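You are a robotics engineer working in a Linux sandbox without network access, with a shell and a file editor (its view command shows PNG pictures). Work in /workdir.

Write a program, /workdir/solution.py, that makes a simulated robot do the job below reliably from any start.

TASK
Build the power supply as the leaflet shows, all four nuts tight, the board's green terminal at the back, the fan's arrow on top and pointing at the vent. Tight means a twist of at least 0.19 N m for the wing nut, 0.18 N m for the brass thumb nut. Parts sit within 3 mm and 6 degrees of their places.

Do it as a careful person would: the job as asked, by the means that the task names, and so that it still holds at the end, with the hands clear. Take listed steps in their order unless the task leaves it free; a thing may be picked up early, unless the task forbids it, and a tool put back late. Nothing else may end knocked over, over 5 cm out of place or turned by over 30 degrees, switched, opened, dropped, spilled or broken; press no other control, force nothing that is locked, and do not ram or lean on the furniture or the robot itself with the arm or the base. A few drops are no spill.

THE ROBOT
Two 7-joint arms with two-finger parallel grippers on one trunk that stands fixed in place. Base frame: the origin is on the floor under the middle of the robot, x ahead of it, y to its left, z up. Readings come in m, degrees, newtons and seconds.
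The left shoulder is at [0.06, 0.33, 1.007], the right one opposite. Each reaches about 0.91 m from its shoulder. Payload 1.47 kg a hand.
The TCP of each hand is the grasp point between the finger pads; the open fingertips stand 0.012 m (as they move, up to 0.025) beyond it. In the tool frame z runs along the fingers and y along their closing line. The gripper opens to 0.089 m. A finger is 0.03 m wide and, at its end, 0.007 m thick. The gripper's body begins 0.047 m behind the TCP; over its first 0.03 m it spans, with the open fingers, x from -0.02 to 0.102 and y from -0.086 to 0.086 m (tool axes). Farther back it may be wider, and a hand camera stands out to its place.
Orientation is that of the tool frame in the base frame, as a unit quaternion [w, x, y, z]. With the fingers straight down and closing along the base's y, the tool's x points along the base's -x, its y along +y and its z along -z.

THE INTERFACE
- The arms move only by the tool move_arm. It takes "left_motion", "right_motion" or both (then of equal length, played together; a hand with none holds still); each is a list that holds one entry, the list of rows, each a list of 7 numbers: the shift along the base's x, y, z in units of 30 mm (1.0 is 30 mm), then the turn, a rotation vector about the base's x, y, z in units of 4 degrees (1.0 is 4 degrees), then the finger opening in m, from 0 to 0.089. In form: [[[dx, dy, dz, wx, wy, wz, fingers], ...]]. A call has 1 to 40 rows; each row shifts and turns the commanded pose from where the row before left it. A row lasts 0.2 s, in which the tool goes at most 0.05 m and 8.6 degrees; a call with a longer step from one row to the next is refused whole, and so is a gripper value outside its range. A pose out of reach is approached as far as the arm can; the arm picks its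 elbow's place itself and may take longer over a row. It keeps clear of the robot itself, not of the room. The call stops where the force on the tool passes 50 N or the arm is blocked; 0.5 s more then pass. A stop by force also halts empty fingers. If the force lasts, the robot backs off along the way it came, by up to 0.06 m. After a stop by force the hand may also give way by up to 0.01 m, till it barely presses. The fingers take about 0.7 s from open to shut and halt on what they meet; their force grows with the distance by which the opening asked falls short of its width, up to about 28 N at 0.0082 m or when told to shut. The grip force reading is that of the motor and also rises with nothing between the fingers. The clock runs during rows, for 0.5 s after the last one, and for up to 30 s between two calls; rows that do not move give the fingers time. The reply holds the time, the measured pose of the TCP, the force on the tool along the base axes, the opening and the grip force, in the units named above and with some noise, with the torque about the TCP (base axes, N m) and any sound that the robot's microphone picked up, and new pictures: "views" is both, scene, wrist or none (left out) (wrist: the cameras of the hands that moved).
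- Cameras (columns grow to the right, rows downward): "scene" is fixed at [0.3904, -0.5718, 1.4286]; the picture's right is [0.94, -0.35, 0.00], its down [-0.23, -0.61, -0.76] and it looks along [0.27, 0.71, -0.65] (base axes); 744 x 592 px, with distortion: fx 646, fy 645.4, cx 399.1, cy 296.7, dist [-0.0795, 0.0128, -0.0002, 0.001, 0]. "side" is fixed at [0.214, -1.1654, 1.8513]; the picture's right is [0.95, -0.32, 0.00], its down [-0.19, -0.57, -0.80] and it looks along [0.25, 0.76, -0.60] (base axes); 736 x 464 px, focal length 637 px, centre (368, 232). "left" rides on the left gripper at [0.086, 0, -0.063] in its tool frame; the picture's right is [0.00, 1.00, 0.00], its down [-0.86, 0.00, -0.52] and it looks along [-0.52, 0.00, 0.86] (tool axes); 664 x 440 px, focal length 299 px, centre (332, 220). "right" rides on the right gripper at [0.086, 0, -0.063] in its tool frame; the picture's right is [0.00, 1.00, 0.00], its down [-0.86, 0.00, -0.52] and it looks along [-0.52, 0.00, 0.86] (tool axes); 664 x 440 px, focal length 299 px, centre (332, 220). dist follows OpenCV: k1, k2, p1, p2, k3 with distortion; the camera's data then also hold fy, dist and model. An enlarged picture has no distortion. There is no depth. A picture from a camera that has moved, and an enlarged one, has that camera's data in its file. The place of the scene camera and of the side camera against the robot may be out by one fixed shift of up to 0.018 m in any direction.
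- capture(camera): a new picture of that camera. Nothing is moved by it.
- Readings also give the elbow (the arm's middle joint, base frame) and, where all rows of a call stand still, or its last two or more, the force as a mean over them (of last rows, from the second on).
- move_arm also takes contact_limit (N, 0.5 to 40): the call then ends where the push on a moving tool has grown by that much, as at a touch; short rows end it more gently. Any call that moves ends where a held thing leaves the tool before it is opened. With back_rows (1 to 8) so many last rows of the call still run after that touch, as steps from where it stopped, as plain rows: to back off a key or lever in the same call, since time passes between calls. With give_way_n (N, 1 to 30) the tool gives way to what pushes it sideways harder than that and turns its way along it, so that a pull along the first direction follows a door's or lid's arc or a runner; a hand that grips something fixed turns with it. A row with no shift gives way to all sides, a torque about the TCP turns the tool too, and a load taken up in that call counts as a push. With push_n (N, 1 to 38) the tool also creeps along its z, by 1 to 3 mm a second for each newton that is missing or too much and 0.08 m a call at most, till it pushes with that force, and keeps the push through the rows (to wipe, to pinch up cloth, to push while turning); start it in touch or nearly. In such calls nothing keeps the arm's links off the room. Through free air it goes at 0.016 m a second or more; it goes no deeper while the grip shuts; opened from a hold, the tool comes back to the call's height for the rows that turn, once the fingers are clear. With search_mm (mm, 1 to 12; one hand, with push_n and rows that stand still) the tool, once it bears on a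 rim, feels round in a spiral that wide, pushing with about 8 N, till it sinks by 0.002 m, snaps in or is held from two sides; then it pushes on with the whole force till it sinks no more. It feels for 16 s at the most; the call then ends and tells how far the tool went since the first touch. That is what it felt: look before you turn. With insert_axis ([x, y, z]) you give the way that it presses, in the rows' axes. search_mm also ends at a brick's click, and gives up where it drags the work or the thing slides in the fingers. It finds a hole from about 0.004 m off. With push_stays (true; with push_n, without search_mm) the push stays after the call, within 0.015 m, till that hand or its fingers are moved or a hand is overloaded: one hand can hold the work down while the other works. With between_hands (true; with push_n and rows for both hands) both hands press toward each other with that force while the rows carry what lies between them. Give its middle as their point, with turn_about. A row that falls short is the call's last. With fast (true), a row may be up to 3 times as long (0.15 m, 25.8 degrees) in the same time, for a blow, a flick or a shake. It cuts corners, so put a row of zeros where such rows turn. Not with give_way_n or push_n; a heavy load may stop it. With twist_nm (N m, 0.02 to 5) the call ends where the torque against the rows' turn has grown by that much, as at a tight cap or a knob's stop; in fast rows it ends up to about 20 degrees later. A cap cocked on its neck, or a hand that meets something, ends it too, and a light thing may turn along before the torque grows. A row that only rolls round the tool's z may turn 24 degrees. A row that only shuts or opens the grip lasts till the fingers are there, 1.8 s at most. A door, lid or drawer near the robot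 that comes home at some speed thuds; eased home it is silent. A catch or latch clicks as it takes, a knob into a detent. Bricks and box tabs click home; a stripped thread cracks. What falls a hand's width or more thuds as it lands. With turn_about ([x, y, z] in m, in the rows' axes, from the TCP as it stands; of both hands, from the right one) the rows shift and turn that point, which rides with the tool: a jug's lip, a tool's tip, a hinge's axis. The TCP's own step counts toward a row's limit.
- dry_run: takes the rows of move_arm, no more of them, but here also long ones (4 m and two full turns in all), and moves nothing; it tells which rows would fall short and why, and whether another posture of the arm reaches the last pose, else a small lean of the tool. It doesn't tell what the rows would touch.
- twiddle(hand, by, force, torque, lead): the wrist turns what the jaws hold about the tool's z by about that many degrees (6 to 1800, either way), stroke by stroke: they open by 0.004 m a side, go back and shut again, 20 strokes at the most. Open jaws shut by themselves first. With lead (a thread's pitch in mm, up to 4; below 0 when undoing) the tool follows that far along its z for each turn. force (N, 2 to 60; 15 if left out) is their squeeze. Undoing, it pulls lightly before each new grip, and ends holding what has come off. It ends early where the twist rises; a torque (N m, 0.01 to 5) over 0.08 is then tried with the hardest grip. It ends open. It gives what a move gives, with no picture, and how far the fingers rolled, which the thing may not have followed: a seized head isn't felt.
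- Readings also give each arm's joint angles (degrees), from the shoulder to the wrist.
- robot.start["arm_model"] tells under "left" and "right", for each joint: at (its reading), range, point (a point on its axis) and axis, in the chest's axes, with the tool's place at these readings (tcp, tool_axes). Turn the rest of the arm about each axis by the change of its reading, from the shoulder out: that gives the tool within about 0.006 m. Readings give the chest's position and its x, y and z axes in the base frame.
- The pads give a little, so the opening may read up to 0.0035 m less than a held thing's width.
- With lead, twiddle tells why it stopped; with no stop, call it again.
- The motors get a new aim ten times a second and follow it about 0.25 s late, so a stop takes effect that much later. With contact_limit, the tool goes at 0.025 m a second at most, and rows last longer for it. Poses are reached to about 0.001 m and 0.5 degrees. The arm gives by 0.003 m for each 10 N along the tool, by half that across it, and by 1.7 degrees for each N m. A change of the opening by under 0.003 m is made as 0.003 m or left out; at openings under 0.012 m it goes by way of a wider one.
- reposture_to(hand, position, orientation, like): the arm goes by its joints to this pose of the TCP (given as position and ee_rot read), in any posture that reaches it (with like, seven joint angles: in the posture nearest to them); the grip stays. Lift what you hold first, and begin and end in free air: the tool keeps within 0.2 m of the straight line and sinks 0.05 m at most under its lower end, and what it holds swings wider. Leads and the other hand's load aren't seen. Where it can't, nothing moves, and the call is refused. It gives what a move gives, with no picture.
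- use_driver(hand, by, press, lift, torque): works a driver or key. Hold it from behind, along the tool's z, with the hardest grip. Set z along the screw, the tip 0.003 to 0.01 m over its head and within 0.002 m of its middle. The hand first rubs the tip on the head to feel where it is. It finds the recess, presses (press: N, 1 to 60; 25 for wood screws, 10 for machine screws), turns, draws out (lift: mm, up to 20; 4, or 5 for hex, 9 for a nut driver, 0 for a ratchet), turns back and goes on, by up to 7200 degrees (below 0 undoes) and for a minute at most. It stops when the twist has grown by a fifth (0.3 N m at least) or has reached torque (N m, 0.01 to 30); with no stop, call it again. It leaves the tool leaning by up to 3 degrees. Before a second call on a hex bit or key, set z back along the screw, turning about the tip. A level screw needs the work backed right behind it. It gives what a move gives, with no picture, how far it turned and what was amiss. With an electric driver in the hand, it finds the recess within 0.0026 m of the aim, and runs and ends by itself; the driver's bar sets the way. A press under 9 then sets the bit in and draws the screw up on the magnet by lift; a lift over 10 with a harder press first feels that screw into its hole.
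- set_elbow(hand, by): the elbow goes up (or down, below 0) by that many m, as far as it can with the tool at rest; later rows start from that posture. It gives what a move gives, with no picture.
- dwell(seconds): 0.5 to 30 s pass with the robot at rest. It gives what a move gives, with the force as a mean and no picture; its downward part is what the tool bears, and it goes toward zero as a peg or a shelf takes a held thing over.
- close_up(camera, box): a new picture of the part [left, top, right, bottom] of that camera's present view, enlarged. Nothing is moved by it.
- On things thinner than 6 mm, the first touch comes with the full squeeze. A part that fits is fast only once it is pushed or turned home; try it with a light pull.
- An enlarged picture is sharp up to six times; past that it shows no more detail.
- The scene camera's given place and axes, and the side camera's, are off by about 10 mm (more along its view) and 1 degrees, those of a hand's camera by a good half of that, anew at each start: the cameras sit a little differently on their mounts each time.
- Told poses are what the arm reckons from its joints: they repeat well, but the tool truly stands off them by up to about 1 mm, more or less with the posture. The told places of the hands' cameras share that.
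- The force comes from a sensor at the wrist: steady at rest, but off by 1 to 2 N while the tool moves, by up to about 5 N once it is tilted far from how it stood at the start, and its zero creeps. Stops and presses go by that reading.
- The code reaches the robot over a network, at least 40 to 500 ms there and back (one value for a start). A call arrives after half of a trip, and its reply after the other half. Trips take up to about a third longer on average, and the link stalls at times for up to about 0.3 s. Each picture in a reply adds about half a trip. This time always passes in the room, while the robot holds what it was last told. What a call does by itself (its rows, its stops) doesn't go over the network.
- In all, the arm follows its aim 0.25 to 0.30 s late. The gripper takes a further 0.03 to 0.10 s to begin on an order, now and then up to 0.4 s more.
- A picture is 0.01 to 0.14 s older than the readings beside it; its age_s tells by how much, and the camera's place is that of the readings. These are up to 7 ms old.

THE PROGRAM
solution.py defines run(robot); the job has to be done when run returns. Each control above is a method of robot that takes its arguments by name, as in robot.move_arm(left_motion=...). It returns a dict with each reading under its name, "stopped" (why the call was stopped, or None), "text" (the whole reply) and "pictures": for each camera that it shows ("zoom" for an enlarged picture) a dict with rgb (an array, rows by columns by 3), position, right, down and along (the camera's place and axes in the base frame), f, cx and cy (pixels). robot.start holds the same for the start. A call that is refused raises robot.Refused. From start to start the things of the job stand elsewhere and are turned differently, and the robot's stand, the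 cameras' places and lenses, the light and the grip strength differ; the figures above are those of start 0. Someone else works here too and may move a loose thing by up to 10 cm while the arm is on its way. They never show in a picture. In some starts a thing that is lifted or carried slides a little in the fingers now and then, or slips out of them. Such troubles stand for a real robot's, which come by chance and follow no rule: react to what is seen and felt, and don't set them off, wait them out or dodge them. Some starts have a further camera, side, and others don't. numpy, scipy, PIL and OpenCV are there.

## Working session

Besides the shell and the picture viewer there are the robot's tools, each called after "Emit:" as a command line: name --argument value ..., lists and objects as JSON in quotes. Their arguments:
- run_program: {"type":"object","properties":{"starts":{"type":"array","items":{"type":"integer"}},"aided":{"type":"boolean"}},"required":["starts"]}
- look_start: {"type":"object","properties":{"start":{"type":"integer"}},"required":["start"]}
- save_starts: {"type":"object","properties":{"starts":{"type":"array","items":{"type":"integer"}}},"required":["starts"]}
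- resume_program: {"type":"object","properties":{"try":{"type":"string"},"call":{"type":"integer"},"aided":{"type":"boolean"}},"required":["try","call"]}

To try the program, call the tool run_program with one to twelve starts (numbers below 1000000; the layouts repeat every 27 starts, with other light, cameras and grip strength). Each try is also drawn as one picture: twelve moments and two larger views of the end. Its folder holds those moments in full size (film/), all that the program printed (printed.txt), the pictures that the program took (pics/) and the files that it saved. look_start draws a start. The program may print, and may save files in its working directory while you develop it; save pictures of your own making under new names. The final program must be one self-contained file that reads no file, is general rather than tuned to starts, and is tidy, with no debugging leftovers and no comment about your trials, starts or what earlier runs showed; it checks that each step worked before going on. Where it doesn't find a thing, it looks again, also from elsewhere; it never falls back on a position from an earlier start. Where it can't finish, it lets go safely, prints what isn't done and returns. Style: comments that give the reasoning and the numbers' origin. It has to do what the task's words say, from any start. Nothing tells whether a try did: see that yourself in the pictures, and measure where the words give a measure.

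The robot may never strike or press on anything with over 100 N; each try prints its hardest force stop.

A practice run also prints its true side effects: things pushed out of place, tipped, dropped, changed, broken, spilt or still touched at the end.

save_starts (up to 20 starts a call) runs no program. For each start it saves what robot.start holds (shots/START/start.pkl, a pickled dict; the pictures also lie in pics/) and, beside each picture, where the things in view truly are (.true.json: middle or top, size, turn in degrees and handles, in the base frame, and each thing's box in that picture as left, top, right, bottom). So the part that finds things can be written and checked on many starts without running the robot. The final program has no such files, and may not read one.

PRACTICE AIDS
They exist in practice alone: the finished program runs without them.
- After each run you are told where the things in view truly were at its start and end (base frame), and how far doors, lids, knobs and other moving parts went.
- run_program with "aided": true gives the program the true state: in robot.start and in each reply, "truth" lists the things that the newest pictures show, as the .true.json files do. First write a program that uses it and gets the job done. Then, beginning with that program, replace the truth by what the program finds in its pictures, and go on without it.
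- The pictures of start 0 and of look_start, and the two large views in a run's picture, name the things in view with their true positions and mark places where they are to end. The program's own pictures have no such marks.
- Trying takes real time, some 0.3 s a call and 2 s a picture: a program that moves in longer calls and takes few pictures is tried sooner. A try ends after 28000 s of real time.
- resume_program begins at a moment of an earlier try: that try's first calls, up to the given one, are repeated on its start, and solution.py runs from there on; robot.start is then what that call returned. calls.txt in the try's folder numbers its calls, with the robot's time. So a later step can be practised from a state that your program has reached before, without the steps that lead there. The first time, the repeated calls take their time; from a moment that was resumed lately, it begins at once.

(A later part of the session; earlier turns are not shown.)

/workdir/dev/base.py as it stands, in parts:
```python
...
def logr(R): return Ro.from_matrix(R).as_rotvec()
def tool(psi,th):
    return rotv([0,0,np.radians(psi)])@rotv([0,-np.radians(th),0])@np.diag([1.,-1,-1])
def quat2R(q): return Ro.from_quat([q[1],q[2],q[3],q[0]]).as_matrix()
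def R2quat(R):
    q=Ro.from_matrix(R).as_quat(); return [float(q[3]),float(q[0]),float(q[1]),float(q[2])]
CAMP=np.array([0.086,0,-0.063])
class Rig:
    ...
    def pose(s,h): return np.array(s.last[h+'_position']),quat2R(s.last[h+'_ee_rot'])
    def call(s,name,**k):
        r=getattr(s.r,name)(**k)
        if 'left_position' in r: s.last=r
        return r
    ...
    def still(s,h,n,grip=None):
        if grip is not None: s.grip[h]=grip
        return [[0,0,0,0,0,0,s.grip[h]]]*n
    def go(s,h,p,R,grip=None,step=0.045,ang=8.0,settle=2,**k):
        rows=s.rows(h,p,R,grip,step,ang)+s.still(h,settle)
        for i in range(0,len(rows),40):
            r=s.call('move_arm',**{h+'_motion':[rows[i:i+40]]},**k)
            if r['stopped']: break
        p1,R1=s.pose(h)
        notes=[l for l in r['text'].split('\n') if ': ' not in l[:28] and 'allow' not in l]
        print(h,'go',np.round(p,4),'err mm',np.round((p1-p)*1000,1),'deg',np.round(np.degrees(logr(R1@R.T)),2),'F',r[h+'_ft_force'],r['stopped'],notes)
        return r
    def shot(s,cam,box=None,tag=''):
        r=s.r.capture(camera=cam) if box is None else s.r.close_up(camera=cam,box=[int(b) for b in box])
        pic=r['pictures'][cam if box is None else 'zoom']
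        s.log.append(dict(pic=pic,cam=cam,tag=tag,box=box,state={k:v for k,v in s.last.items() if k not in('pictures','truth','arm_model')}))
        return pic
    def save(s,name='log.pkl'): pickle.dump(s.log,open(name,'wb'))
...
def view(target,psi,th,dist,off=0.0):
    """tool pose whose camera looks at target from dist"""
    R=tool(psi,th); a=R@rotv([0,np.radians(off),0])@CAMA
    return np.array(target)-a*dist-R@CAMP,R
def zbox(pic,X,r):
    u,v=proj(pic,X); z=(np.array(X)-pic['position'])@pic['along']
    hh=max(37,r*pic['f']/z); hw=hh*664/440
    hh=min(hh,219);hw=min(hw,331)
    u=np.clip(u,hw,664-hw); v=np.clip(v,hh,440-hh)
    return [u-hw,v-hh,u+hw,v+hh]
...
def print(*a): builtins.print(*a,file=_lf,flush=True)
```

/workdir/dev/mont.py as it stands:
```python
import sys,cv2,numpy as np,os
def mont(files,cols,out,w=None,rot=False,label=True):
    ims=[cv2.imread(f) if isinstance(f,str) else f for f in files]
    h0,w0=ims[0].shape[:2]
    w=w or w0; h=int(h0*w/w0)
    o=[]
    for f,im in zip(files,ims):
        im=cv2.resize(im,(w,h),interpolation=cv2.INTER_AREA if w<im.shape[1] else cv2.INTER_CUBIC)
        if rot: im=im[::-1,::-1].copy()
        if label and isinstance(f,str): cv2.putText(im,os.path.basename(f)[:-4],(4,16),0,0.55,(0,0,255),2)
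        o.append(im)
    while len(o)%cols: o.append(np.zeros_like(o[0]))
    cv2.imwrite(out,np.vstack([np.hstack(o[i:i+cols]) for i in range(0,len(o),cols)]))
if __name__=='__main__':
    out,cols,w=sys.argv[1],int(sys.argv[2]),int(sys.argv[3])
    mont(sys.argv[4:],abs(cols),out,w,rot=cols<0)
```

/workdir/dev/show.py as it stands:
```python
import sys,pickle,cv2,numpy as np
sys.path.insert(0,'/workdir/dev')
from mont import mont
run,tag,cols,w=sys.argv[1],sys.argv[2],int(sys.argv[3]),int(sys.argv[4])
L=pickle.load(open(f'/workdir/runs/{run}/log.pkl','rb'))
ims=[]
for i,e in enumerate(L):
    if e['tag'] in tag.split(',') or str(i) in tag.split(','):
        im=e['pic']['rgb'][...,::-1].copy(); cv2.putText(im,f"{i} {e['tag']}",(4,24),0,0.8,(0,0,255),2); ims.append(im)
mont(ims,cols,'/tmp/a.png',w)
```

View /tmp/a.png

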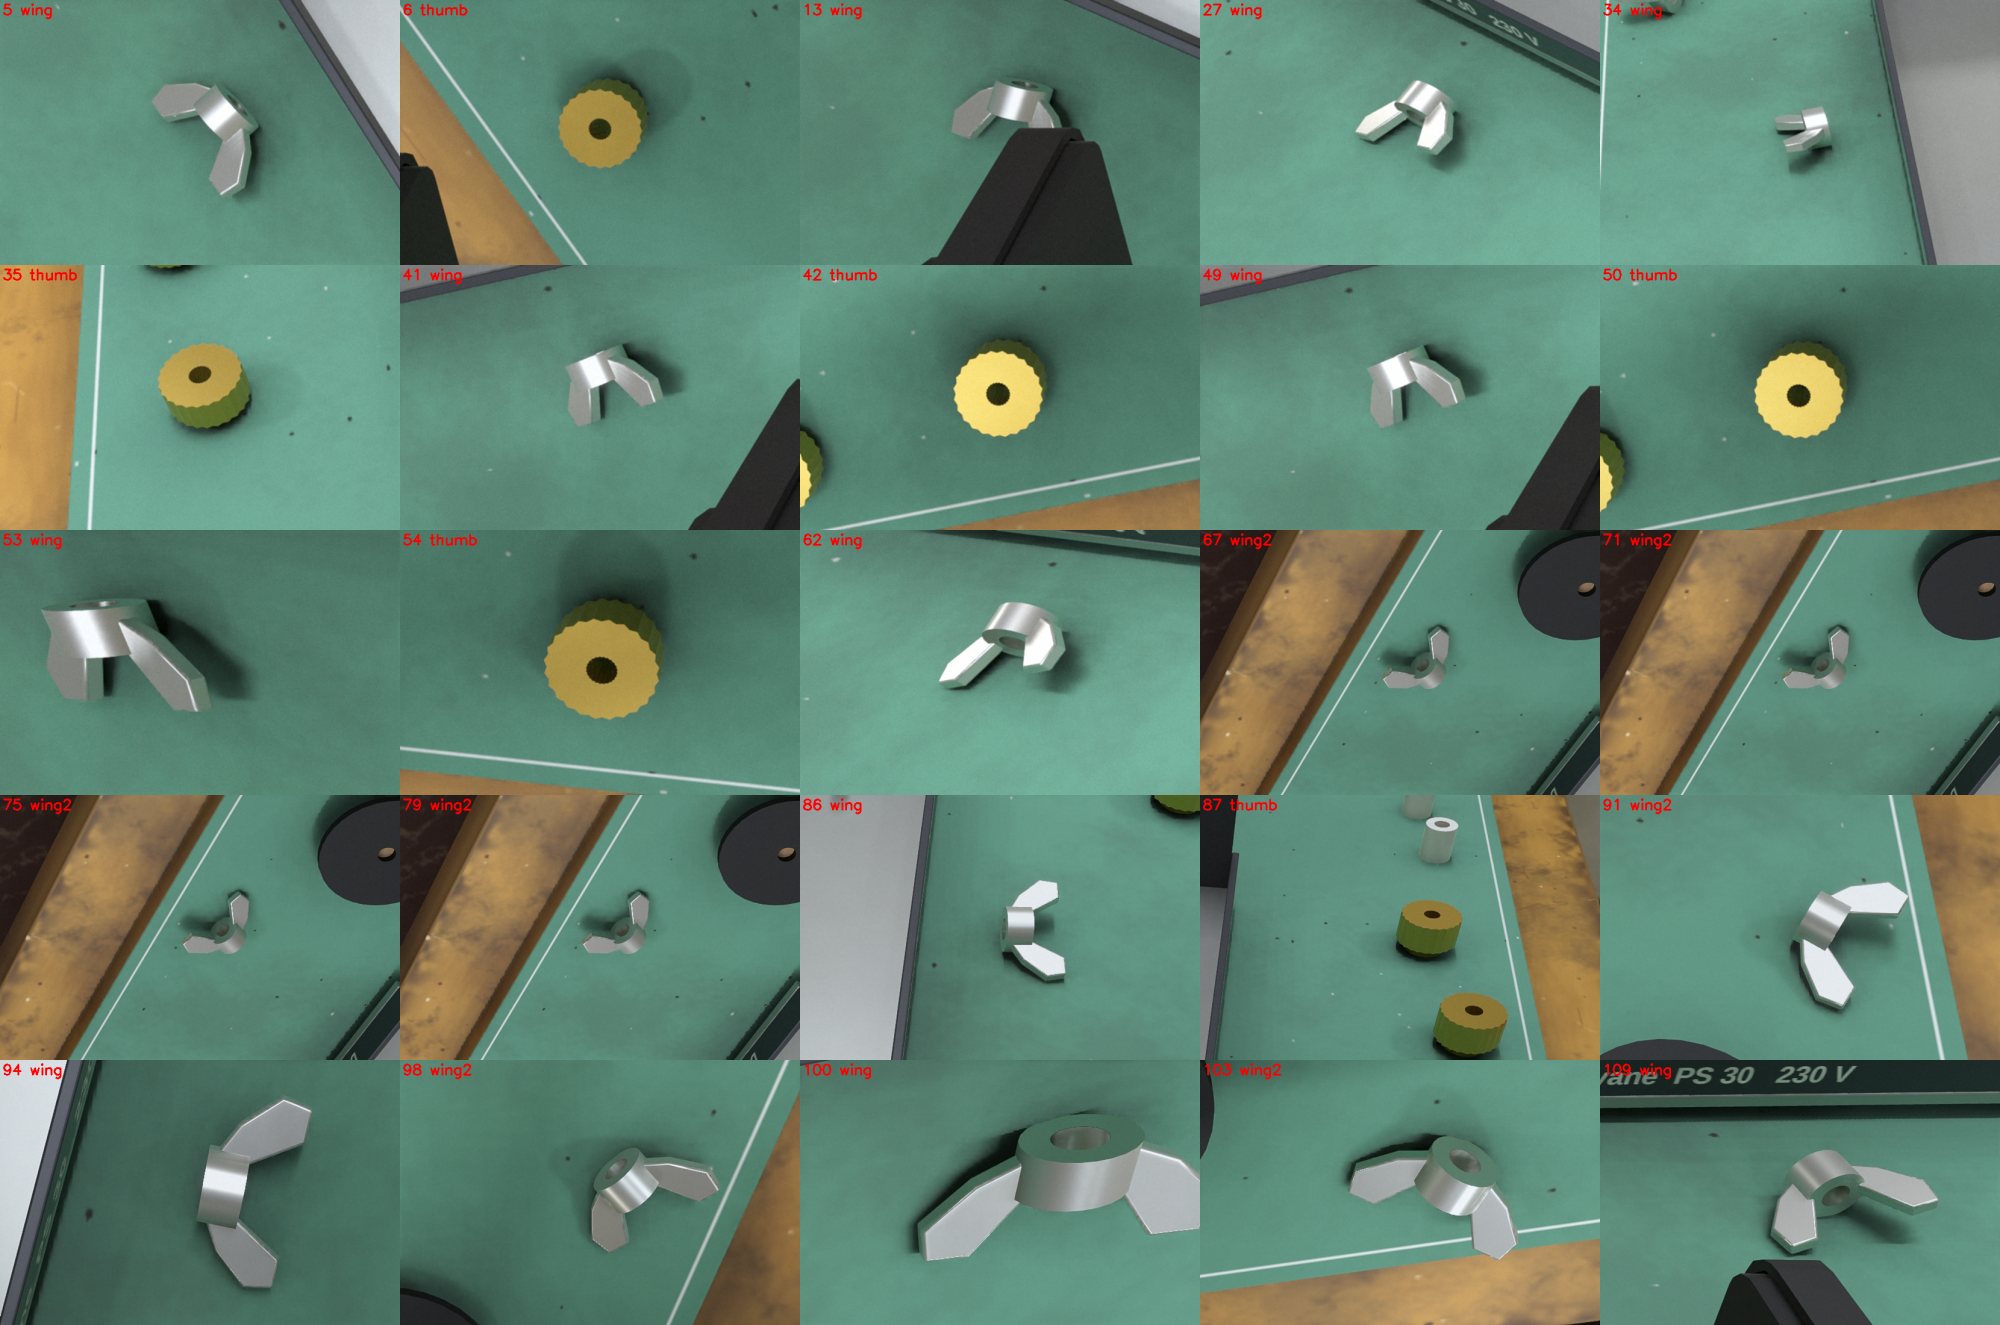

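```bash
cd /workdir; python3 dev/show.py 006_start0 fan,2,4,11,18,25,32,40,60,89,90,96,97,101,102,110,111,112,113,85 5 400
```

```text
(no output)
```

View /tmp/a.png

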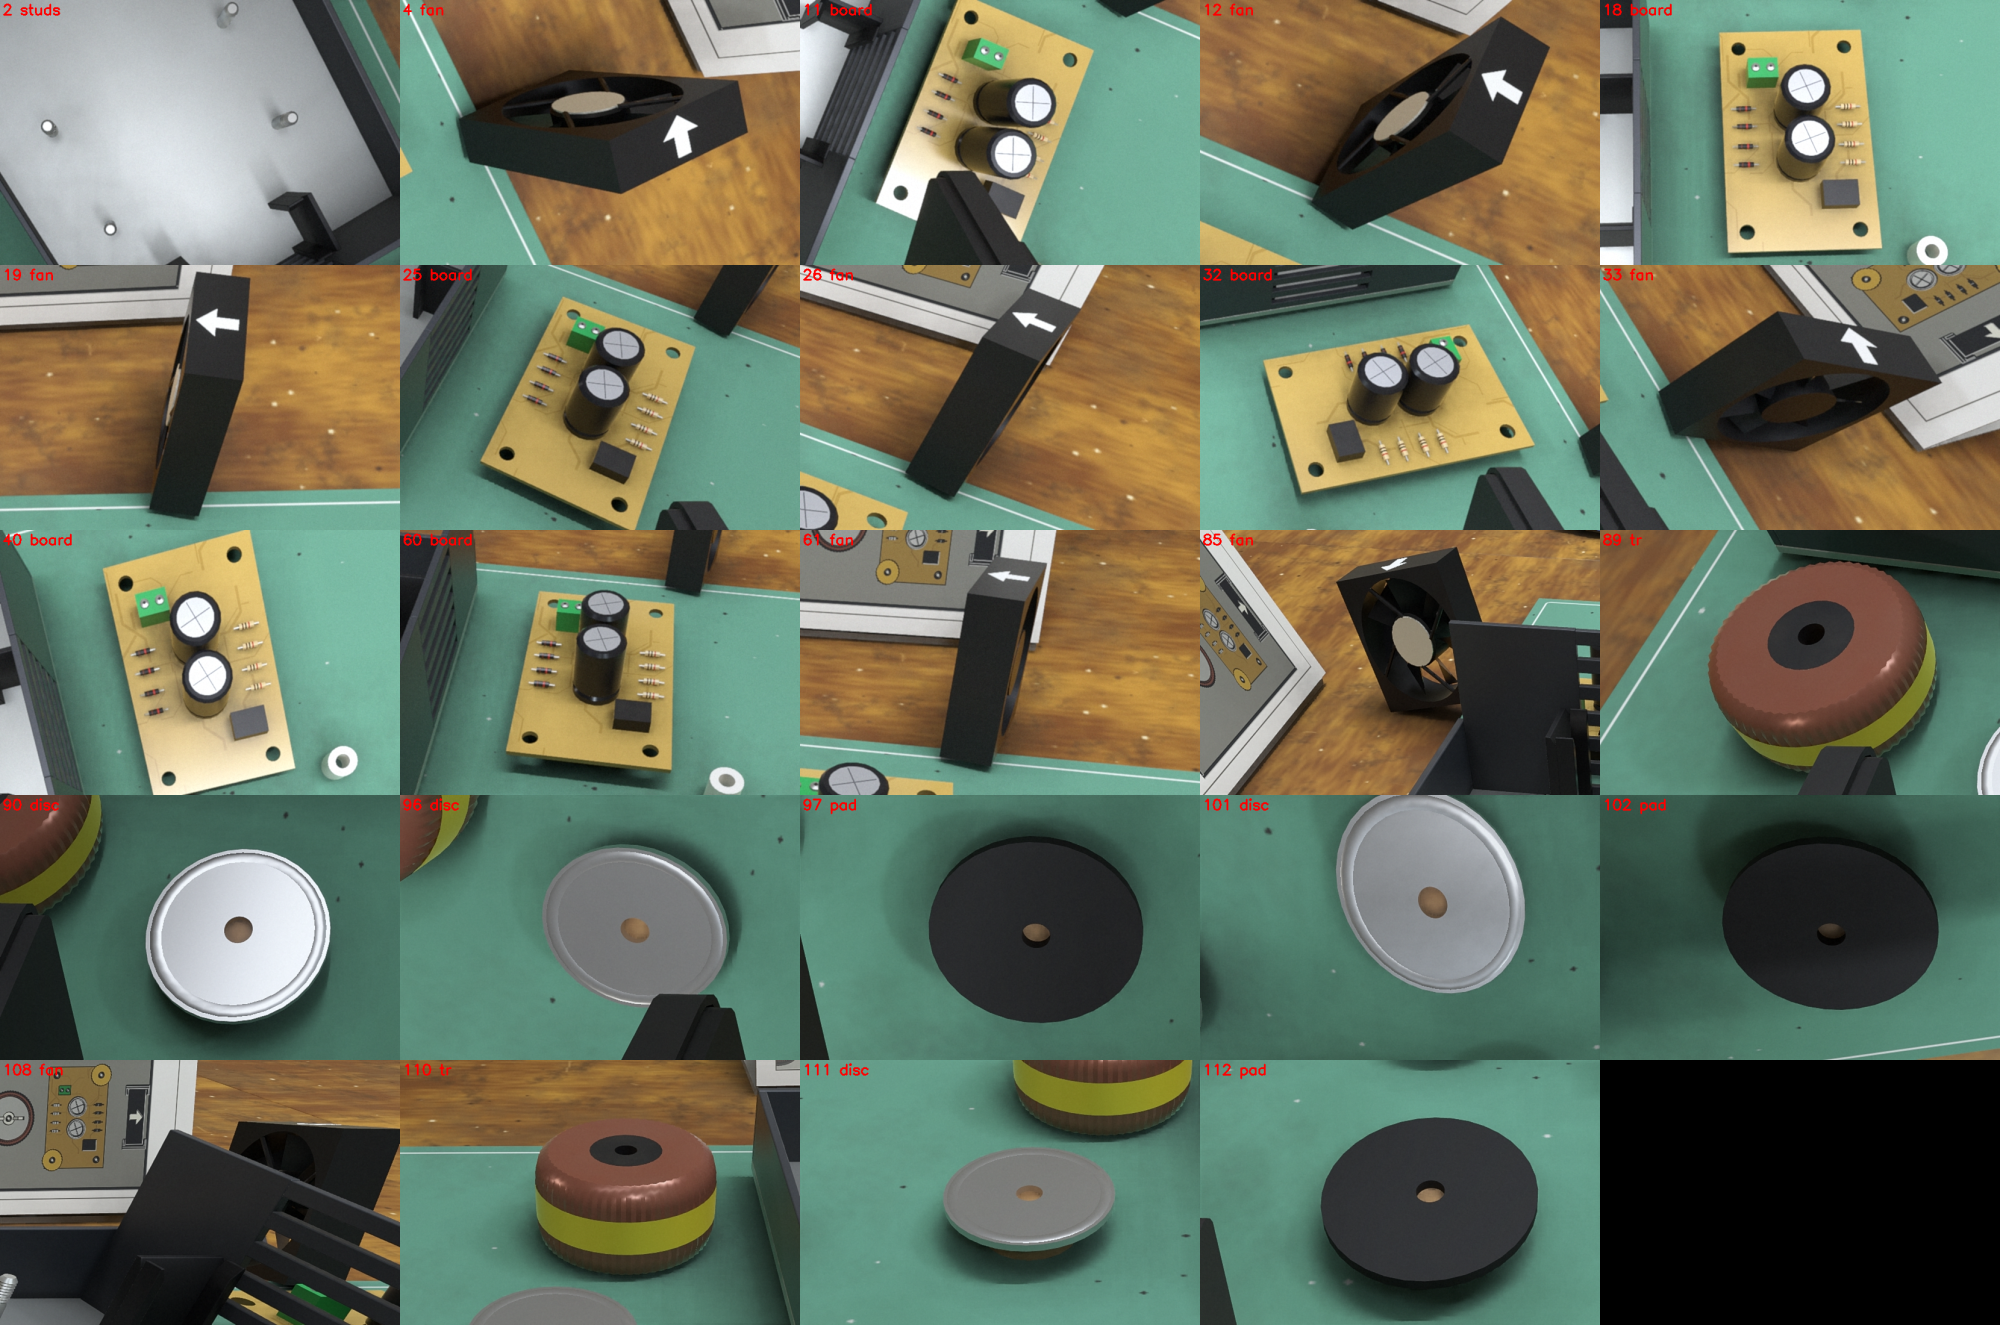

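```bash
cd /workdir; cat > dev/truth.py <<'EOF'
import json,glob,numpy as np
def things(i):
    th={}
    for f in sorted(glob.glob(f'/workdir/shots/{i%27}/pics/*.true.json')):
        for t in json.load(open(f))['things']: th[(t['name'],tuple(t['centre']))]=t
    return list(th.values())
def chassis(i):
    T=things(i); b=[t for t in T if t['name']=='rectifier board'][0]
    P=np.array([t['centre'][:2] for t in T if t['name'] in('rubber pad','steel clamp disc')]).mean(0)
    d=np.array(b['centre'][:2])-P
    yaw=np.arctan2(d[1],d[0])-np.arctan2(98,480)
    R=np.array([[np.cos(yaw),-np.sin(yaw)],[np.sin(yaw),np.cos(yaw)]])
    return np.array(b['centre'][:2])-R@[0.2147,0.0142],yaw,R,d@R
if __name__=='__main__':
    S=np.array([[0.06,0.33],[0.06,-0.33]])
    for i in range(27):
        c,yaw,R,d=chassis(i)
        s=''
        for n,p in dict(B1=(-100,0),B2=(-22,0),FL=(32,-46),BL=(32,46),BR=(84,46),slot=(127,0),board0=(215,14)).items():
            X=c+R@np.array(p)/1000; s+=f' {n} '+'/'.join(f'{x*1000:.0f}' for x in np.linalg.norm(S-X,axis=1))
        b=[t for t in things(i) if t['name']=='rectifier board'][0]
        print(i,(c*1000).round(),round(np.degrees(yaw),1),b['yaw'],(d*1000).round(),s)
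EOF
python3 dev/truth.py
```

```text
0 [710.  68.] -88.0 -88.0 [480.  98.]  B1 667/816 B2 693/774 FL 674/707 BL 756/788 BR 779/767 slot 762/709 board0 824/696
1 [697. -81.] -93.3 -94.0 [481.  98.]  B1 714/732 B2 748/694 FL 736/629 BL 814/714 BR 841/698 slot 828/642 board0 895/640
2 [649.  -1.] -86.4 -87.0 [480.  98.]  B1 627/724 B2 664/685 FL 657/620 BL 732/705 BR 761/687 slot 752/631 board0 823/628
3 [715. 110.] -90.0 -90.0 [480.  98.]  B1 666/849 B2 684/801 FL 659/733 BL 745/811 BR 764/786 slot 741/726 board0 798/706
4 [721. 136.] -85.2 -85.0 [480.  98.]  B1 659/863 B2 681/820 FL 659/753 BL 743/834 BR 765/811 slot 744/752 board0 804/737
5 [736. 125.] -85.7 -86.0 [480.  98.]  B1 677/869 B2 699/826 FL 676/759 BL 761/840 BR 782/819 slot 761/760 board0 820/746
6 [673. 280.] -77.3 -77.0 [481.  98.]  B1 593/922 B2 609/877 FL 582/809 BL 669/888 BR 687/864 slot 664/805 board0 721/786
7 [627. 291.] -75.3 -75.0 [481.  98.]  B1 544/899 B2 561/853 FL 537/785 BL 622/864 BR 642/839 slot 620/779 board0 680/759
8 [684. -15.] -91.8 -92.0 [481.  98.]  B1 673/752 B2 703/709 FL 688/643 BL 768/725 BR 794/705 slot 779/647 board0 844/639
9 [644.   7.] -88.2 -88.0 [480.  98.]  B1 622/727 B2 656/685 FL 646/619 BL 723/701 BR 751/682 slot 740/624 board0 809/617
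10 [639.  88.] -86.3 -87.0 [481.  98.]  B1 590/772 B2 618/726 FL 602/658 BL 683/738 BR 708/715 slot 693/656 board0 759/640
11 [658. -11.] -98.5 -99.0 [480.  98.]  B1 658/742 B2 680/691 FL 658/622 BL 742/698 BR 764/671 slot 743/611 board0 803/589
12 [625. 183.] -83.8 -84.0 [480.  98.]  B1 556/826 B2 576/776 FL 554/707 BL 638/783 BR 659/757 slot 640/696 board0 701/673
13 [709. 269.] -75.1 -75.0 [480.  98.]  B1 624/934 B2 645/894 FL 622/828 BL 706/910 BR 727/890 slot 706/832 board0 765/819
14 [667. 157.] -84.3 -85.0 [480.  98.]  B1 601/837 B2 623/790 FL 602/722 BL 685/801 BR 707/777 slot 688/717 board0 749/698
15 [652. 289.] -74.8 -75.0 [480.  98.]  B1 569/913 B2 587/868 FL 562/801 BL 648/881 BR 667/858 slot 646/799 board0 706/782
16 [633. 171.] -82.2 -83.0 [480.  98.]  B1 563/820 B2 586/773 FL 567/705 BL 650/783 BR 673/759 slot 655/699 board0 719/681
17 [691. 125.] -81.5 -82.0 [481.  98.]  B1 625/829 B2 654/788 FL 638/723 BL 719/806 BR 744/786 slot 729/729 board0 794/720
18 [731. -69.] -92.2 -92.0 [481.  98.]  B1 738/765 B2 770/729 FL 757/665 BL 836/751 BR 863/735 slot 849/680 board0 914/678
19 [689.  76.] -84.3 -85.0 [480.  98.]  B1 638/799 B2 668/759 FL 654/693 BL 733/776 BR 759/757 slot 745/700 board0 811/692
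20 [ 615. -179.] -101.8 -102.0 [481.  98.]  B1 707/627 B2 742/586 FL 732/520 BL 809/604 BR 837/586 slot 825/530 board0 893/528
21 [660. 160.] -76.0 -76.0 [480.  98.]  B1 581/822 B2 613/784 FL 602/720 BL 680/804 BR 707/786 slot 696/730 board0 764/724
22 [686. 170.] -75.3 -75.0 [480.  98.]  B1 604/846 B2 635/810 FL 623/746 BL 702/831 BR 729/815 slot 716/758 board0 784/754
23 [632. -81.] -101.4 -102.0 [480.  98.]  B1 669/686 B2 695/636 FL 677/568 BL 759/645 BR 782/620 slot 765/561 board0 827/544
24 [738.  -4.] -96.0 -96.0 [480.  98.]  B1 727/809 B2 749/764 FL 725/697 BL 810/777 BR 831/754 slot 809/694 board0 866/679
25 [683. -78.] -97.8 -98.0 [480.  98.]  B1 708/727 B2 736/683 FL 719/616 BL 800/698 BR 824/677 slot 808/619 board0 871/609
26 [661. -48.] -102.4 -103.0 [480.  98.]  B1 683/729 B2 703/678 FL 679/608 BL 765/683 BR 785/656 slot 763/595 board0 820/573
```

```bash
cd /workdir; cat > dev/kin.py <<'EOF'
import numpy as np
from scipy.spatial.transform import Rotation as Ro
def skew(a): return np.array([[0,-a[2],a[1]],[a[2],0,-a[0]],[-a[1],a[0],0]])
class Chain:
    def __init__(s,start,h):
        m=start['arm_model'][h]; A=np.array(start['chest axes']).T; c=np.array(start['chest position'])
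        s.q0=np.radians(m['at']); s.lim=np.radians(m['range'])
        s.pt=np.array(m['point'])@A.T+c; s.ax=np.array(m['axis'])@A.T; s.ax/=np.linalg.norm(s.ax,axis=1)[:,None]
        s.tcp=A@m['tcp']+c; s.R=A@np.array(m['tool_axes']).T
        s.K=[skew(a) for a in s.ax]
    def fk(s,q):
        q=np.atleast_2d(q); n=len(q); R=np.tile(np.eye(3),(n,1,1)); t=np.zeros((n,3)); P=[];A=[]
        for j in range(7):
            P.append(R@s.pt[j]+t); A.append(R@s.ax[j])
            d=(q[:,j]-s.q0[j])[:,None,None]; Rj=np.eye(3)+np.sin(d)*s.K[j]+(1-np.cos(d))*(s.K[j]@s.K[j])
            R=R@Rj; t=P[-1]-R@s.pt[j]
        return R@s.tcp+t,R@s.R,np.stack(P,1),np.stack(A,1)
    def ik(s,p,R,q=None,iters=40):
        p=np.atleast_2d(p); R=R.reshape(-1,3,3); n=len(p)
        if q is None: q=s.seed(p,R)
        q=np.array(np.broadcast_to(q,(n,7)))
        W=np.array([1,1,0.3,1,0.7,1,1.])
        for it in range(iters):
            pp,RR,P,A=s.fk(q)
            e=np.c_[p-pp,0.25*Ro.from_matrix(R@RR.transpose(0,2,1)).as_rotvec()]
            J=np.concatenate([np.cross(A,pp[:,None]-P),0.25*A],2).transpose(0,2,1)*W
            lam=1e-5+0.3*(e**2).sum(1)
            dq=(J.transpose(0,2,1)@np.linalg.solve(J@J.transpose(0,2,1)+lam[:,None,None]*np.eye(6),e[...,None]))[...,0]*W
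            q=q+dq
            q[:,6]=(q[:,6]+np.pi)%(2*np.pi)-np.pi
            q[:,3]=np.maximum(q[:,3],np.radians(28))
        return q,np.linalg.norm(e,axis=1)
    def seed(s,p,R):
        n=len(p); q=np.tile(np.radians([0,15,0,95,0,60,0]),(n,1))
        w=p-0.247*R[:,:,2]-s.pt[0]; f=s.fk(q[:1])[0][0]-s.pt[0]
        q[:,0]=(np.arctan2(w[:,1],w[:,0])-np.arctan2(f[1],f[0]))*np.sign(s.ax[0,2])
        _,RR,_,A=s.fk(q); 
        x=R[:,:,0]; a=A[:,6]
        q[:,6]=np.arctan2((np.cross(RR[:,:,0],x)*a).sum(1),(RR[:,:,0]*x).sum(1))
        return q
if __name__=='__main__':
    import pickle
    from base import *
    import builtins; print=builtins.print
    st=pickle.load(open('/workdir/shots/0/start.pkl','rb')); L=pickle.load(open('/workdir/runs/006_start0/log.pkl','rb'))
    for e in L:
        if e['tag']!='full': continue
        h=e['cam']; c=Chain(st,h); S=e['state']; q=np.radians(S[h+'_joint angles'])
        p,R,_,_=c.fk(q); p0=np.array(S[h+'_position']); R0=quat2R(S[h+'_ee_rot'])
        qq,err=c.ik(p0,R0)
        print(h,((p[0]-p0)*1000).round(1),np.degrees(logr(R[0]@R0.T)).round(1),np.round(S[h+'_joint angles']),np.degrees(qq[0]).round(),err.round(5))
EOF
cd /tmp; PYTHONPATH=/workdir/dev python3 /workdir/dev/kin.py
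```

```text
right [-0.5  0.7 -0. ] [ 0.  -0.   0.1] [ 34.  25. -15.  90.  24.  52. -51.] [ 21.  24.   1.  91.  15.  50. -46.] [0.]
right [-0.2  0.2 -0.4] [0.  0.1 0.1] [ 52.  23. -25. 109.  21.  15. -12.] [ 28.  21.  -1. 110.  -5.  14.   7.] [0.]
right [0.4 0.6 0.4] [ 0.1 -0.   0. ] [ 94.  26. -70. 130.  10.   1.  26.] [ 28.   9.  -5. 123. -71.  16.  87.] [0.]
right [ 0.1 -0.1  0.2] [-0.   0.  -0.1] [ 54.  24. -45. 147. -28. -58.  24.] [ 12.  17.   1. 149. -19. -52.   4.] [0.]
right [ 0.   0.4 -0. ] [-0.  -0.1 -0. ] [ -2.  67. -27.  59. -92. -93.  55.] [ -16.   30.    5.  103.   68.   73. -131.] [0.]
right [-0.1 -0.5 -0.4] [ 0.   0.1 -0.1] [  63.   73. -100.   77. -100.  -80.  175.] [ 26.  10.  -1. 117. -19.  34.  50.] [0.]
right [ 0.3 -0.4  0. ] [-0.1  0.  -0.1] [  61.   82. -111.   77.  -88.  -89.  175.] [ 26.  10.  -1. 116. -19.  34.  51.] [0.]
right [-0.1  0.2  0.4] [ 0.1 -0.  -0. ] [  38.   76.  -85.   32. -102.  -95.  175.] [ 24.  22.  -0. 102.  -2.  52.  16.] [0.]
right [-0.3  0.3  0. ] [ 0.  -0.   0.1] [102.  85. -84. 156. -16. -64.  93.] [ 33.  26.  -0. 155.  23. -70.   0.] [0.]
left [-0.1  0.1  0.1] [-0.1 -0.1  0. ] [ 124. -107.  -22.  120.  -61.  156. -176.] [-15. -33.   0. 133.  -0.  80.  97.] [0.]
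left [-0.1  0.   0.2] [-0.1 -0.1  0. ] [ 124. -107.  -22.  120.  -61.  156. -176.] [-15. -33.   0. 133.  -0.  80.  97.] [0.]
left [-0.1  0.1  0.2] [-0.1 -0.1  0. ] [ 124. -107.  -22.  120.  -61.  156. -176.] [-15. -33.   0. 133.  -0.  80.  97.] [0.]
left [-0.1  0.1  0.2] [-0.1 -0.1  0. ] [ 124. -107.  -22.  120.  -61.  156. -176.] [-15. -33.   0. 133.  -0.  80.  97.] [0.]
left [-0.5  0.1 -0.4] [ 0.1  0.1 -0. ] [ 98. -99. -92. 102. -32.  62. -79.] [ -29.   38.    5.   99.   63.   83. -137.] [0.]
left [0.1 0.9 0.2] [-0.  -0.   0.1] [122. -46. -94. 112. -45.  63. -26.] [ 12.  10.   1. 115.  11.  50. -63.] [0.]
left [-0.   0.6 -0.3] [-0.   0.   0.1] [ 143.  -44. -119.   94.  -37.   76.   23.] [ 9. 27.  0. 96.  0. 67. -1.] [0.]
left [-0.2 -0.3 -0.2] [ 0.1 -0.  -0.1] [ 134.  -24. -122.  169. -169.   91.  161.] [  20.   55.    2.  153.   23. -112.   10.] [0.]
```

```bash
cd /workdir; cat > dev/exp.py <<'EOF'
from base import *
from kin import Chain
import truth
class X(Rig):
    def __init__(s,robot):
        super().__init__(robot); s.ch={h:Chain(robot.start,h) for h in('left','right')} if 'arm_model' in robot.start else {h:Chain(pickle.load(open('/workdir/shots/0/start.pkl','rb')),h) for h in('left','right')}
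    def notes(s,r): return [l for l in r['text'].split('\n') if l.split(':')[0] not in r and 'allow' not in l]
    def jump(s,h,p,R):
        q,e=s.ch[h].ik(np.array(p),R); t0=s.last['time_s']
        r=s.call('reposture_to',hand=h,position=[float(x) for x in p],orientation=R2quat(R),like=[float(x) for x in np.degrees(q[0])])
        p1,R1=s.pose(h)
        print(h,'jump',np.round(p,4),'dt',round(r['time_s']-t0,1),'err',np.round((p1-p)*1000,1),np.round(np.degrees(logr(R1@R.T)),2),np.degrees(q[0]).round(),e.round(4),r[h+'_joint angles'],r['stopped'],s.notes(r))
    def mv(s,h,rows,tag='',**k):
        r=s.call('move_arm',**{h+'_motion':[[[float(x) for x in row] for row in rows]]},**k); s.rep(h,r,tag); return r
    def rep(s,h,r,tag=''):
        p,R=s.pose(h)
        print(tag,'t',r['time_s'],'p',(p*1000).round(1),'psi',round(np.degrees(np.arctan2(R[0,1],-R[1,1])),1),'F',r.get(h+'_mean force',r[h+'_ft_force']),'T',r[h+'_torque'],'w',r[h+'_gripper_width'],r[h+'_gripper_force'],r['stopped'],s.notes(r))
    def watch(s,cam,P,r,tag):
        pic=s.cur.get(cam) if hasattr(s,'cur') else None
        if pic is None or cam!='scene':
            if cam=='scene': pic=s.r.start['pictures']['scene']
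            else:
                p,R=s.pose(cam); C=R@np.array([[0,-0.8562,-0.5166],[1,0,0],[0,-0.5166,0.8562]])
                pic=dict(position=p+R@CAMP,right=C[:,0],down=C[:,1],along=C[:,2],f=299,cx=332,cy=220)
        return s.shot(cam,zbox(pic,P,r),tag)
EOF
cat > solution.py <<'EOF'
import sys
sys.path.insert(0,'/workdir/dev')
from exp import *
def run(robot):
    g=X(robot); h='right'
    c,yaw,Rc,_=truth.chassis(2)
    S=np.r_[c+Rc@[0.032,-0.046],0.785]
    N=np.array([0.516,-0.123,0.752])
    g.jump('left',*view(S+[0,0,0.01],-70,85,0.28))
    R=tool(30,0)
    g.jump(h,N+[0,0,0.08],R)
    g.go(h,N+[0,0,0.029],R,grip=0.04)
    g.mv(h,g.still(h,1,0.0),'shut')
    g.go(h,N+[0,0,0.12],R)
    R=tool(-60,0)
    g.jump(h,S+[0,0,0.08],R)
    g.go(h,S+[0,0,0.029+0.004],R)
    g.watch('left',S+[0,0,0.005],0.02,'w'); g.watch(h,S+[0,0,0.005],0.02,'w')
    g.mv(h,g.still(h,3),'base')
    for i in range(14):
        r=g.mv(h,[[0,0,-0.0005/0.03,0,0,0,0]]+g.still(h,3),'down')
    g.watch('left',S+[0,0,0.005],0.02,'w'); g.watch(h,S+[0,0,0.005],0.02,'w')
    for i in range(10):
        r=g.mv(h,[[0,0,-0.0/0.03,0,0,-1.5,0]]*3+g.still(h,3),'turn')
    g.watch('left',S+[0,0,0.005],0.02,'w'); g.watch(h,S+[0,0,0.005],0.02,'w')
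    g.save()
EOF
```

```text
(no output)
```

Emit:
run_program --starts '[2]' --aided true

```text
start 2: the program ran to its end; ended at 57 s after 38 calls; force stops 0; side effects: ps nut1 is still touched; picture: runs/007_start2/film.png
truly, at the start (base frame, m): rubber pad middle [0.507, 0.207, 0.764], turned -87.0 degrees; ring transformer middle [0.589, 0.41, 0.765], turned 27.0 degrees; steel clamp disc middle [0.597, 0.212, 0.764], turned -87.0 degrees; rubber pad middle [0.501, 0.306, 0.764], turned -87.0 degrees; ring transformer middle [0.728, 0.208, 0.768], turned -118.0 degrees; steel clamp disc middle [0.591, 0.312, 0.764], turned -87.0 degrees; nylon spacer middle [0.664, -0.293, 0.759], turned 33.0 degrees; nylon spacer middle [0.452, -0.363, 0.747], turned 146.0 degrees; nylon spacer middle [0.768, -0.32, 0.759], turned -146.0 degrees; nylon spacer middle [0.541, -0.178, 0.759], turned 135.0 degrees; rectifier board middle [0.677, -0.214, 0.78], turned -87.0 degrees; cooling fan middle [0.708, -0.344, 0.782], turned 158.0 degrees; wing nut middle [0.519, 0.136, 0.759], turned 130.0 degrees; wing nut middle [0.453, 0.115, 0.759], turned -106.0 degrees; brass thumb nut middle [0.439, -0.049, 0.747], turned 51.0 degrees; brass thumb nut middle [0.516, -0.123, 0.759], turned -136.0 degrees
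truly, at the end (base frame, m): rubber pad middle [0.507, 0.207, 0.764], turned -87.0 degrees; ring transformer middle [0.589, 0.41, 0.764], turned 27.0 degrees; steel clamp disc middle [0.597, 0.212, 0.764], turned -87.0 degrees; rubber pad middle [0.501, 0.306, 0.764], turned -87.0 degrees; ring transformer middle [0.728, 0.208, 0.768], turned -118.0 degrees; steel clamp disc middle [0.591, 0.312, 0.764], turned -87.0 degrees; nylon spacer middle [0.664, -0.293, 0.759], turned 33.0 degrees; nylon spacer middle [0.452, -0.363, 0.747], turned 146.0 degrees; nylon spacer middle [0.768, -0.32, 0.759], turned -146.0 degrees; nylon spacer middle [0.541, -0.178, 0.759], turned 135.0 degrees; rectifier board middle [0.677, -0.214, 0.78], turned -87.0 degrees; cooling fan middle [0.708, -0.344, 0.782], turned 158.0 degrees; wing nut middle [0.521, 0.135, 0.759], turned 130.0 degrees; wing nut middle [0.454, 0.117, 0.759], turned -106.0 degrees; brass thumb nut middle [0.439, -0.049, 0.747], turned 51.0 degrees; brass thumb nut middle [0.605, -0.037, 0.789], turned 12.0 degrees
```

```bash
cd /workdir; cut -c1-230 runs/007_start2/log.txt; python3 dev/show.py 007_start2 w 2 500
```

```text
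left jump [0.547  0.1252 0.8688] dt 3.3 err [ 0.1 -0.  -0.4] [ 0.2  -0.1   0.23] [  -6.   26.    5.  131.  104.   77. -159.] [0.] [-6.5, 26.1, 5.2, 131.4, 104.4, 76.3, -158.9] None []
right jump [ 0.516 -0.123  0.832] dt 3.7 err [ 0.4  0.4 -0.3] [0.08 0.14 0.02] [ 24.  16.  -0. 120.   0.  44.  -6.] [0.] [24.4, 16.4, 0.0, 119.9, 0.2, 43.7, -5.8] None []
right go [ 0.516 -0.123  0.781] err mm [-0.7 -0.4  0.3] deg [ 0.14 -0.08  0.13] F [-0.3, 0.1, 0.3] None []
shut t 9.7 p [ 515.4 -123.6  781.4] psi 30.0 F [-0.07, -0.2, -0.07] T [0.03, -0.01, 0.0] w 0.0232 28.4 None []
right go [ 0.516 -0.123  0.872] err mm [ 0.3 -0.1  0.3] deg [-0.08 -0.14  0.02] F [-0.1, 0.1, -0.1] None []
right jump [ 0.6055 -0.0354  0.865 ] dt 2.8 err [ 0.1 -0.1  0.3] [-0.06 -0.1   0.25] [28. 35.  0. 86. -0. 60. 88.] [0.] [29.0, 34.5, -0.9, 85.9, 0.5, 59.6, 87.8] None []
right go [ 0.6055 -0.0354  0.818 ] err mm [-0.5 -0.4  0.2] deg [-0.06 -0.1  -0.26] F [-0.4, 0.0, -0.6] None []
base t 17.8 p [605.1 -35.8 818.2] psi -60.3 F [-0.28, 0.03, -0.5] T [0.0, -0.01, 0.0] w 0.0232 28.2 None []
down t 19.3 p [605.4 -35.6 817. ] psi -60.3 F [-0.14, -0.05, -0.6] T [0.0, -0.02, 0.0] w 0.0232 28.0 None []
down t 20.9 p [605.4 -35.7 817. ] psi -60.3 F [-0.16, -0.04, -0.59] T [-0.01, -0.05, 0.0] w 0.0232 27.5 None []
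down t 22.4 p [605.2 -35.9 815.8] psi -60.3 F [-0.07, -0.25, -0.48] T [0.04, 0.01, 0.0] w 0.0232 27.8 None []
down t 24.0 p [605.2 -35.9 815.9] psi -60.3 F [-0.04, -0.27, -0.47] T [0.05, 0.0, 0.0] w 0.0232 27.5 None []
down t 25.5 p [605.2 -35.8 815.9] psi -60.3 F [-0.03, -0.26, -0.44] T [0.03, -0.01, 0.0] w 0.0232 28.0 None []
down t 27.1 p [605.2 -35.6 814.8] psi -60.3 F [0.13, -0.09, -0.42] T [0.02, 0.02, -0.01] w 0.0232 27.6 None []
down t 28.7 p [605.2 -35.6 814.8] psi -60.3 F [0.16, -0.1, -0.41] T [0.02, 0.02, 0.0] w 0.0232 27.9 None []
down t 30.2 p [605.1 -35.7 813.7] psi -60.3 F [0.0, 0.11, -0.2] T [-0.02, -0.02, -0.01] w 0.0232 28.0 None []
down t 31.8 p [605.1 -35.6 813.7] psi -60.3 F [0.02, 0.16, -0.19] T [-0.01, 0.0, -0.01] w 0.0232 27.9 None []
down t 33.4 p [605.4 -35.5 812.4] psi -60.3 F [0.02, 0.01, -0.5] T [0.03, -0.01, -0.01] w 0.0232 28.2 None []
down t 34.9 p [605.4 -35.4 812.5] psi -60.3 F [0.07, 0.0, -0.49] T [0.01, 0.0, 0.0] w 0.0232 28.1 None []
down t 36.4 p [605.  -35.4 811.2] psi -60.3 F [0.46, 0.66, -0.94] T [0.01, 0.03, 0.0] w 0.0232 28.2 None []
down t 38.0 p [605.1 -35.4 811.2] psi -60.3 F [0.13, 0.94, -1.33] T [0.03, 0.03, 0.0] w 0.0232 27.2 None []
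down t 39.6 p [605.1 -35.4 811.2] psi -60.3 F [-0.26, 0.39, -0.35] T [-0.01, 0.03, 0.01] w 0.0232 27.8 None []
turn t 42.2 p [605.  -35.4 811.1] psi -78.1 F [-0.17, 0.45, -0.2] T [-0.02, 0.0, -0.02] w 0.0232 28.0 None []
turn t 44.2 p [605.  -35.4 811.1] psi -96.3 F [-0.21, -0.13, -0.12] T [-0.04, -0.07, -0.02] w 0.0232 28.2 None []
turn t 46.1 p [605.  -35.4 811. ] psi -114.2 F [-0.23, 0.33, 0.16] T [-0.01, 0.0, -0.01] w 0.0232 28.1 None []
turn t 48.1 p [604.9 -35.4 811. ] psi -132.2 F [-0.14, -0.07, 0.01] T [-0.02, -0.03, -0.02] w 0.0232 27.9 None []
turn t 50.0 p [604.9 -35.3 810.9] psi -150.0 F [-0.28, 0.23, -0.34] T [0.02, -0.02, -0.01] w 0.0232 27.7 None []
turn t 52.0 p [604.9 -35.3 810.9] psi -168.4 F [0.11, 0.0, 0.25] T [0.11, 0.04, 0.02] w 0.0232 27.4 None []
turn t 53.3 p [604.7 -37.3 810.8] psi 177.3 F [-5.4, -3.7, 1.1] T [0.0, 0.05, -0.03] w 0.0232 28.4 None []
turn t 54.3 p [604.7 -37.2 810.8] psi 177.4 F [-4.5, -3.7, 0.4] T [0.01, 0.1, -0.02] w 0.0232 27.7 None []
turn t 55.3 p [604.7 -37.2 810.8] psi 177.4 F [-4.5, -3.5, 0.4] T [-0.01, 0.1, -0.01] w 0.0232 27.3 None []
turn t 56.2 p [604.7 -37.2 810.8] psi 177.4 F [-4.6, -3.4, 0.5] T [-0.03, 0.08, -0.01] w 0.0232 27.9 None []
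```

View /tmp/a.png

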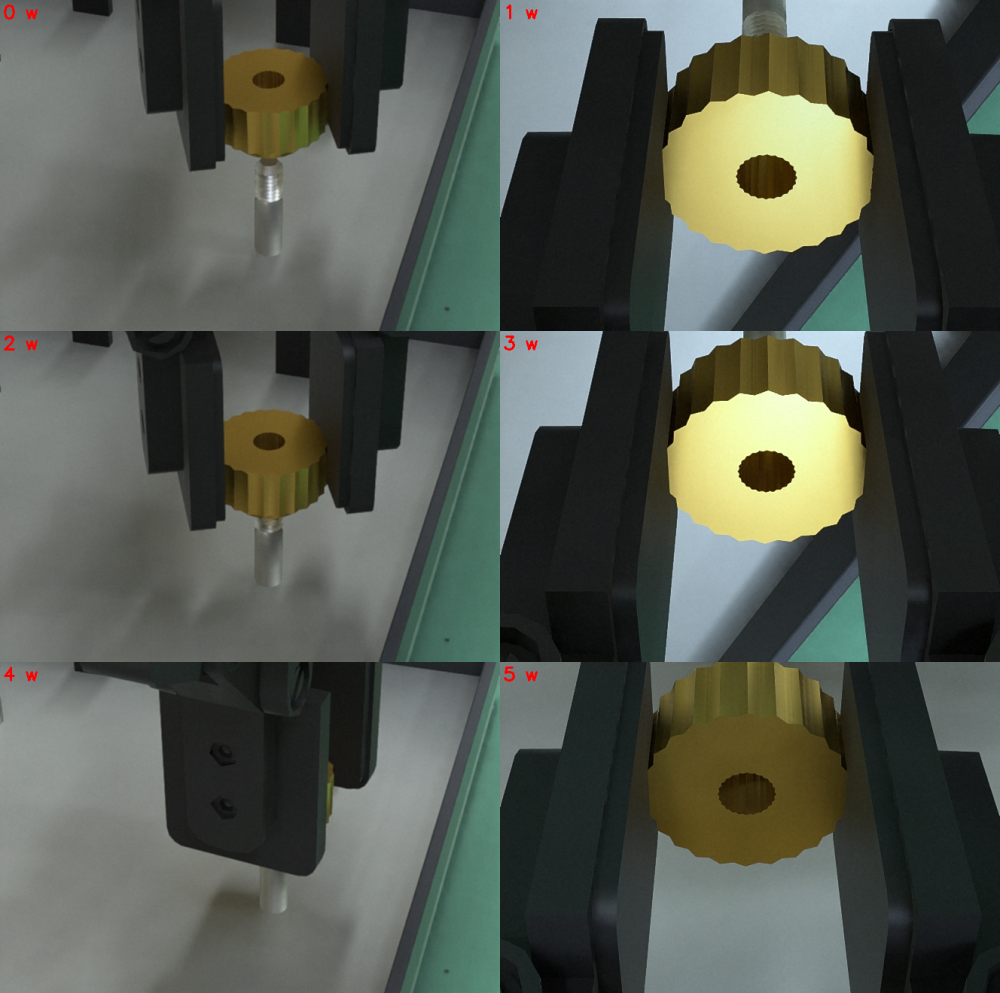

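```bash
cd /workdir; cat > solution.py <<'EOF'
import sys
sys.path.insert(0,'/workdir/dev')
from exp import *
def run(robot):
    g=X(robot); h='right'
    c,yaw,Rc,_=truth.chassis(2)
    S=np.r_[c+Rc@[0.032,-0.046],0.785]
    N=np.array([0.516,-0.123,0.752])
    R=tool(30,0)
    g.jump(h,N+[0,0,0.08],R)
    for ax in (1,0):
        o=[]
        for i in range(12):
            row=[0]*6+[0.089]; row[ax]=0.00025/0.03
            r=robot.move_arm(right_motion=[[row]+g.still(h,1)]); g.last=r
            o.append(((np.array(r['right_position'])-N-[0,0,0.08])*1000).round(1).tolist()); 
        print(o)
    g.go(h,N+[0,0,0.029],R,grip=0.04)
    g.mv(h,g.still(h,1,0.0),'shut')
    g.go(h,N+[0,0,0.12],R)
    R=tool(170,0)
    g.jump(h,S+[0,0,0.08],R)
    g.go(h,S+[0,0,0.029+0.004],R)
    g.mv(h,g.still(h,3),'base')
    r=g.mv(h,[[0,0,-0.0005/0.03,0,0,0,0]]*30,'down',contact_limit=4)
    g.mv(h,g.still(h,3),'base')
    for i in range(12):
        r=g.mv(h,[[0,0,-0.0/0.03,0,0,-2,0]]*3+g.still(h,3),'turn')
    for i in range(3):
        r=g.mv(h,[[0,0,0.001/0.03,0,0,0,0]]+g.still(h,3),'up')
    g.mv(h,[[0,0,-0.003/0.03,0,0,0,0]]+g.still(h,3),'dn')
    g.jump('left',*view(S+[0,0,0.01],-70,85,0.28))
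    for i in range(3):
        r=g.call('twiddle',hand=h,by=720,lead=1.0,torque=0.3); g.rep(h,r,'twiddle')
        g.watch('left',S+[0,0,0.005],0.02,'w')
    g.save()
EOF
```

```text
(no output)
```

Emit:
run_program --starts '[2]' --aided true

```text
start 2: the program ran to its end; ended at 229 s after 56 calls; force stops 0; side effects: none; picture: runs/008_start2/film.png
truly, at the start (base frame, m): rubber pad middle [0.507, 0.207, 0.764], turned -87.0 degrees; ring transformer middle [0.589, 0.41, 0.765], turned 27.0 degrees; steel clamp disc middle [0.597, 0.212, 0.764], turned -87.0 degrees; rubber pad middle [0.501, 0.306, 0.764], turned -87.0 degrees; ring transformer middle [0.728, 0.208, 0.768], turned -118.0 degrees; steel clamp disc middle [0.591, 0.312, 0.764], turned -87.0 degrees; nylon spacer middle [0.664, -0.293, 0.759], turned 33.0 degrees; nylon spacer middle [0.452, -0.363, 0.747], turned 146.0 degrees; nylon spacer middle [0.768, -0.32, 0.759], turned -146.0 degrees; nylon spacer middle [0.541, -0.178, 0.759], turned 135.0 degrees; rectifier board middle [0.677, -0.214, 0.78], turned -87.0 degrees; cooling fan middle [0.708, -0.344, 0.782], turned 158.0 degrees; wing nut middle [0.519, 0.136, 0.759], turned 130.0 degrees; wing nut middle [0.453, 0.115, 0.759], turned -106.0 degrees; brass thumb nut middle [0.439, -0.049, 0.747], turned 51.0 degrees; brass thumb nut middle [0.516, -0.123, 0.759], turned -136.0 degrees
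truly, at the end (base frame, m): rubber pad middle [0.507, 0.207, 0.764], turned -87.0 degrees; ring transformer middle [0.589, 0.41, 0.764], turned 27.0 degrees; steel clamp disc middle [0.597, 0.212, 0.764], turned -87.0 degrees; rubber pad middle [0.501, 0.306, 0.764], turned -87.0 degrees; ring transformer middle [0.728, 0.208, 0.768], turned -118.0 degrees; steel clamp disc middle [0.591, 0.312, 0.764], turned -87.0 degrees; nylon spacer middle [0.664, -0.293, 0.759], turned 33.0 degrees; nylon spacer middle [0.452, -0.363, 0.747], turned 146.0 degrees; nylon spacer middle [0.768, -0.32, 0.759], turned -146.0 degrees; nylon spacer middle [0.541, -0.178, 0.759], turned 135.0 degrees; rectifier board middle [0.677, -0.214, 0.78], turned -87.0 degrees; cooling fan middle [0.708, -0.344, 0.782], turned 158.0 degrees; wing nut middle [0.521, 0.134, 0.759], turned 130.0 degrees; wing nut middle [0.454, 0.117, 0.759], turned -106.0 degrees; brass thumb nut middle [0.439, -0.049, 0.747], turned 51.0 degrees; brass thumb nut middle [0.605, -0.036, 0.783], turned 6.0 degrees
```

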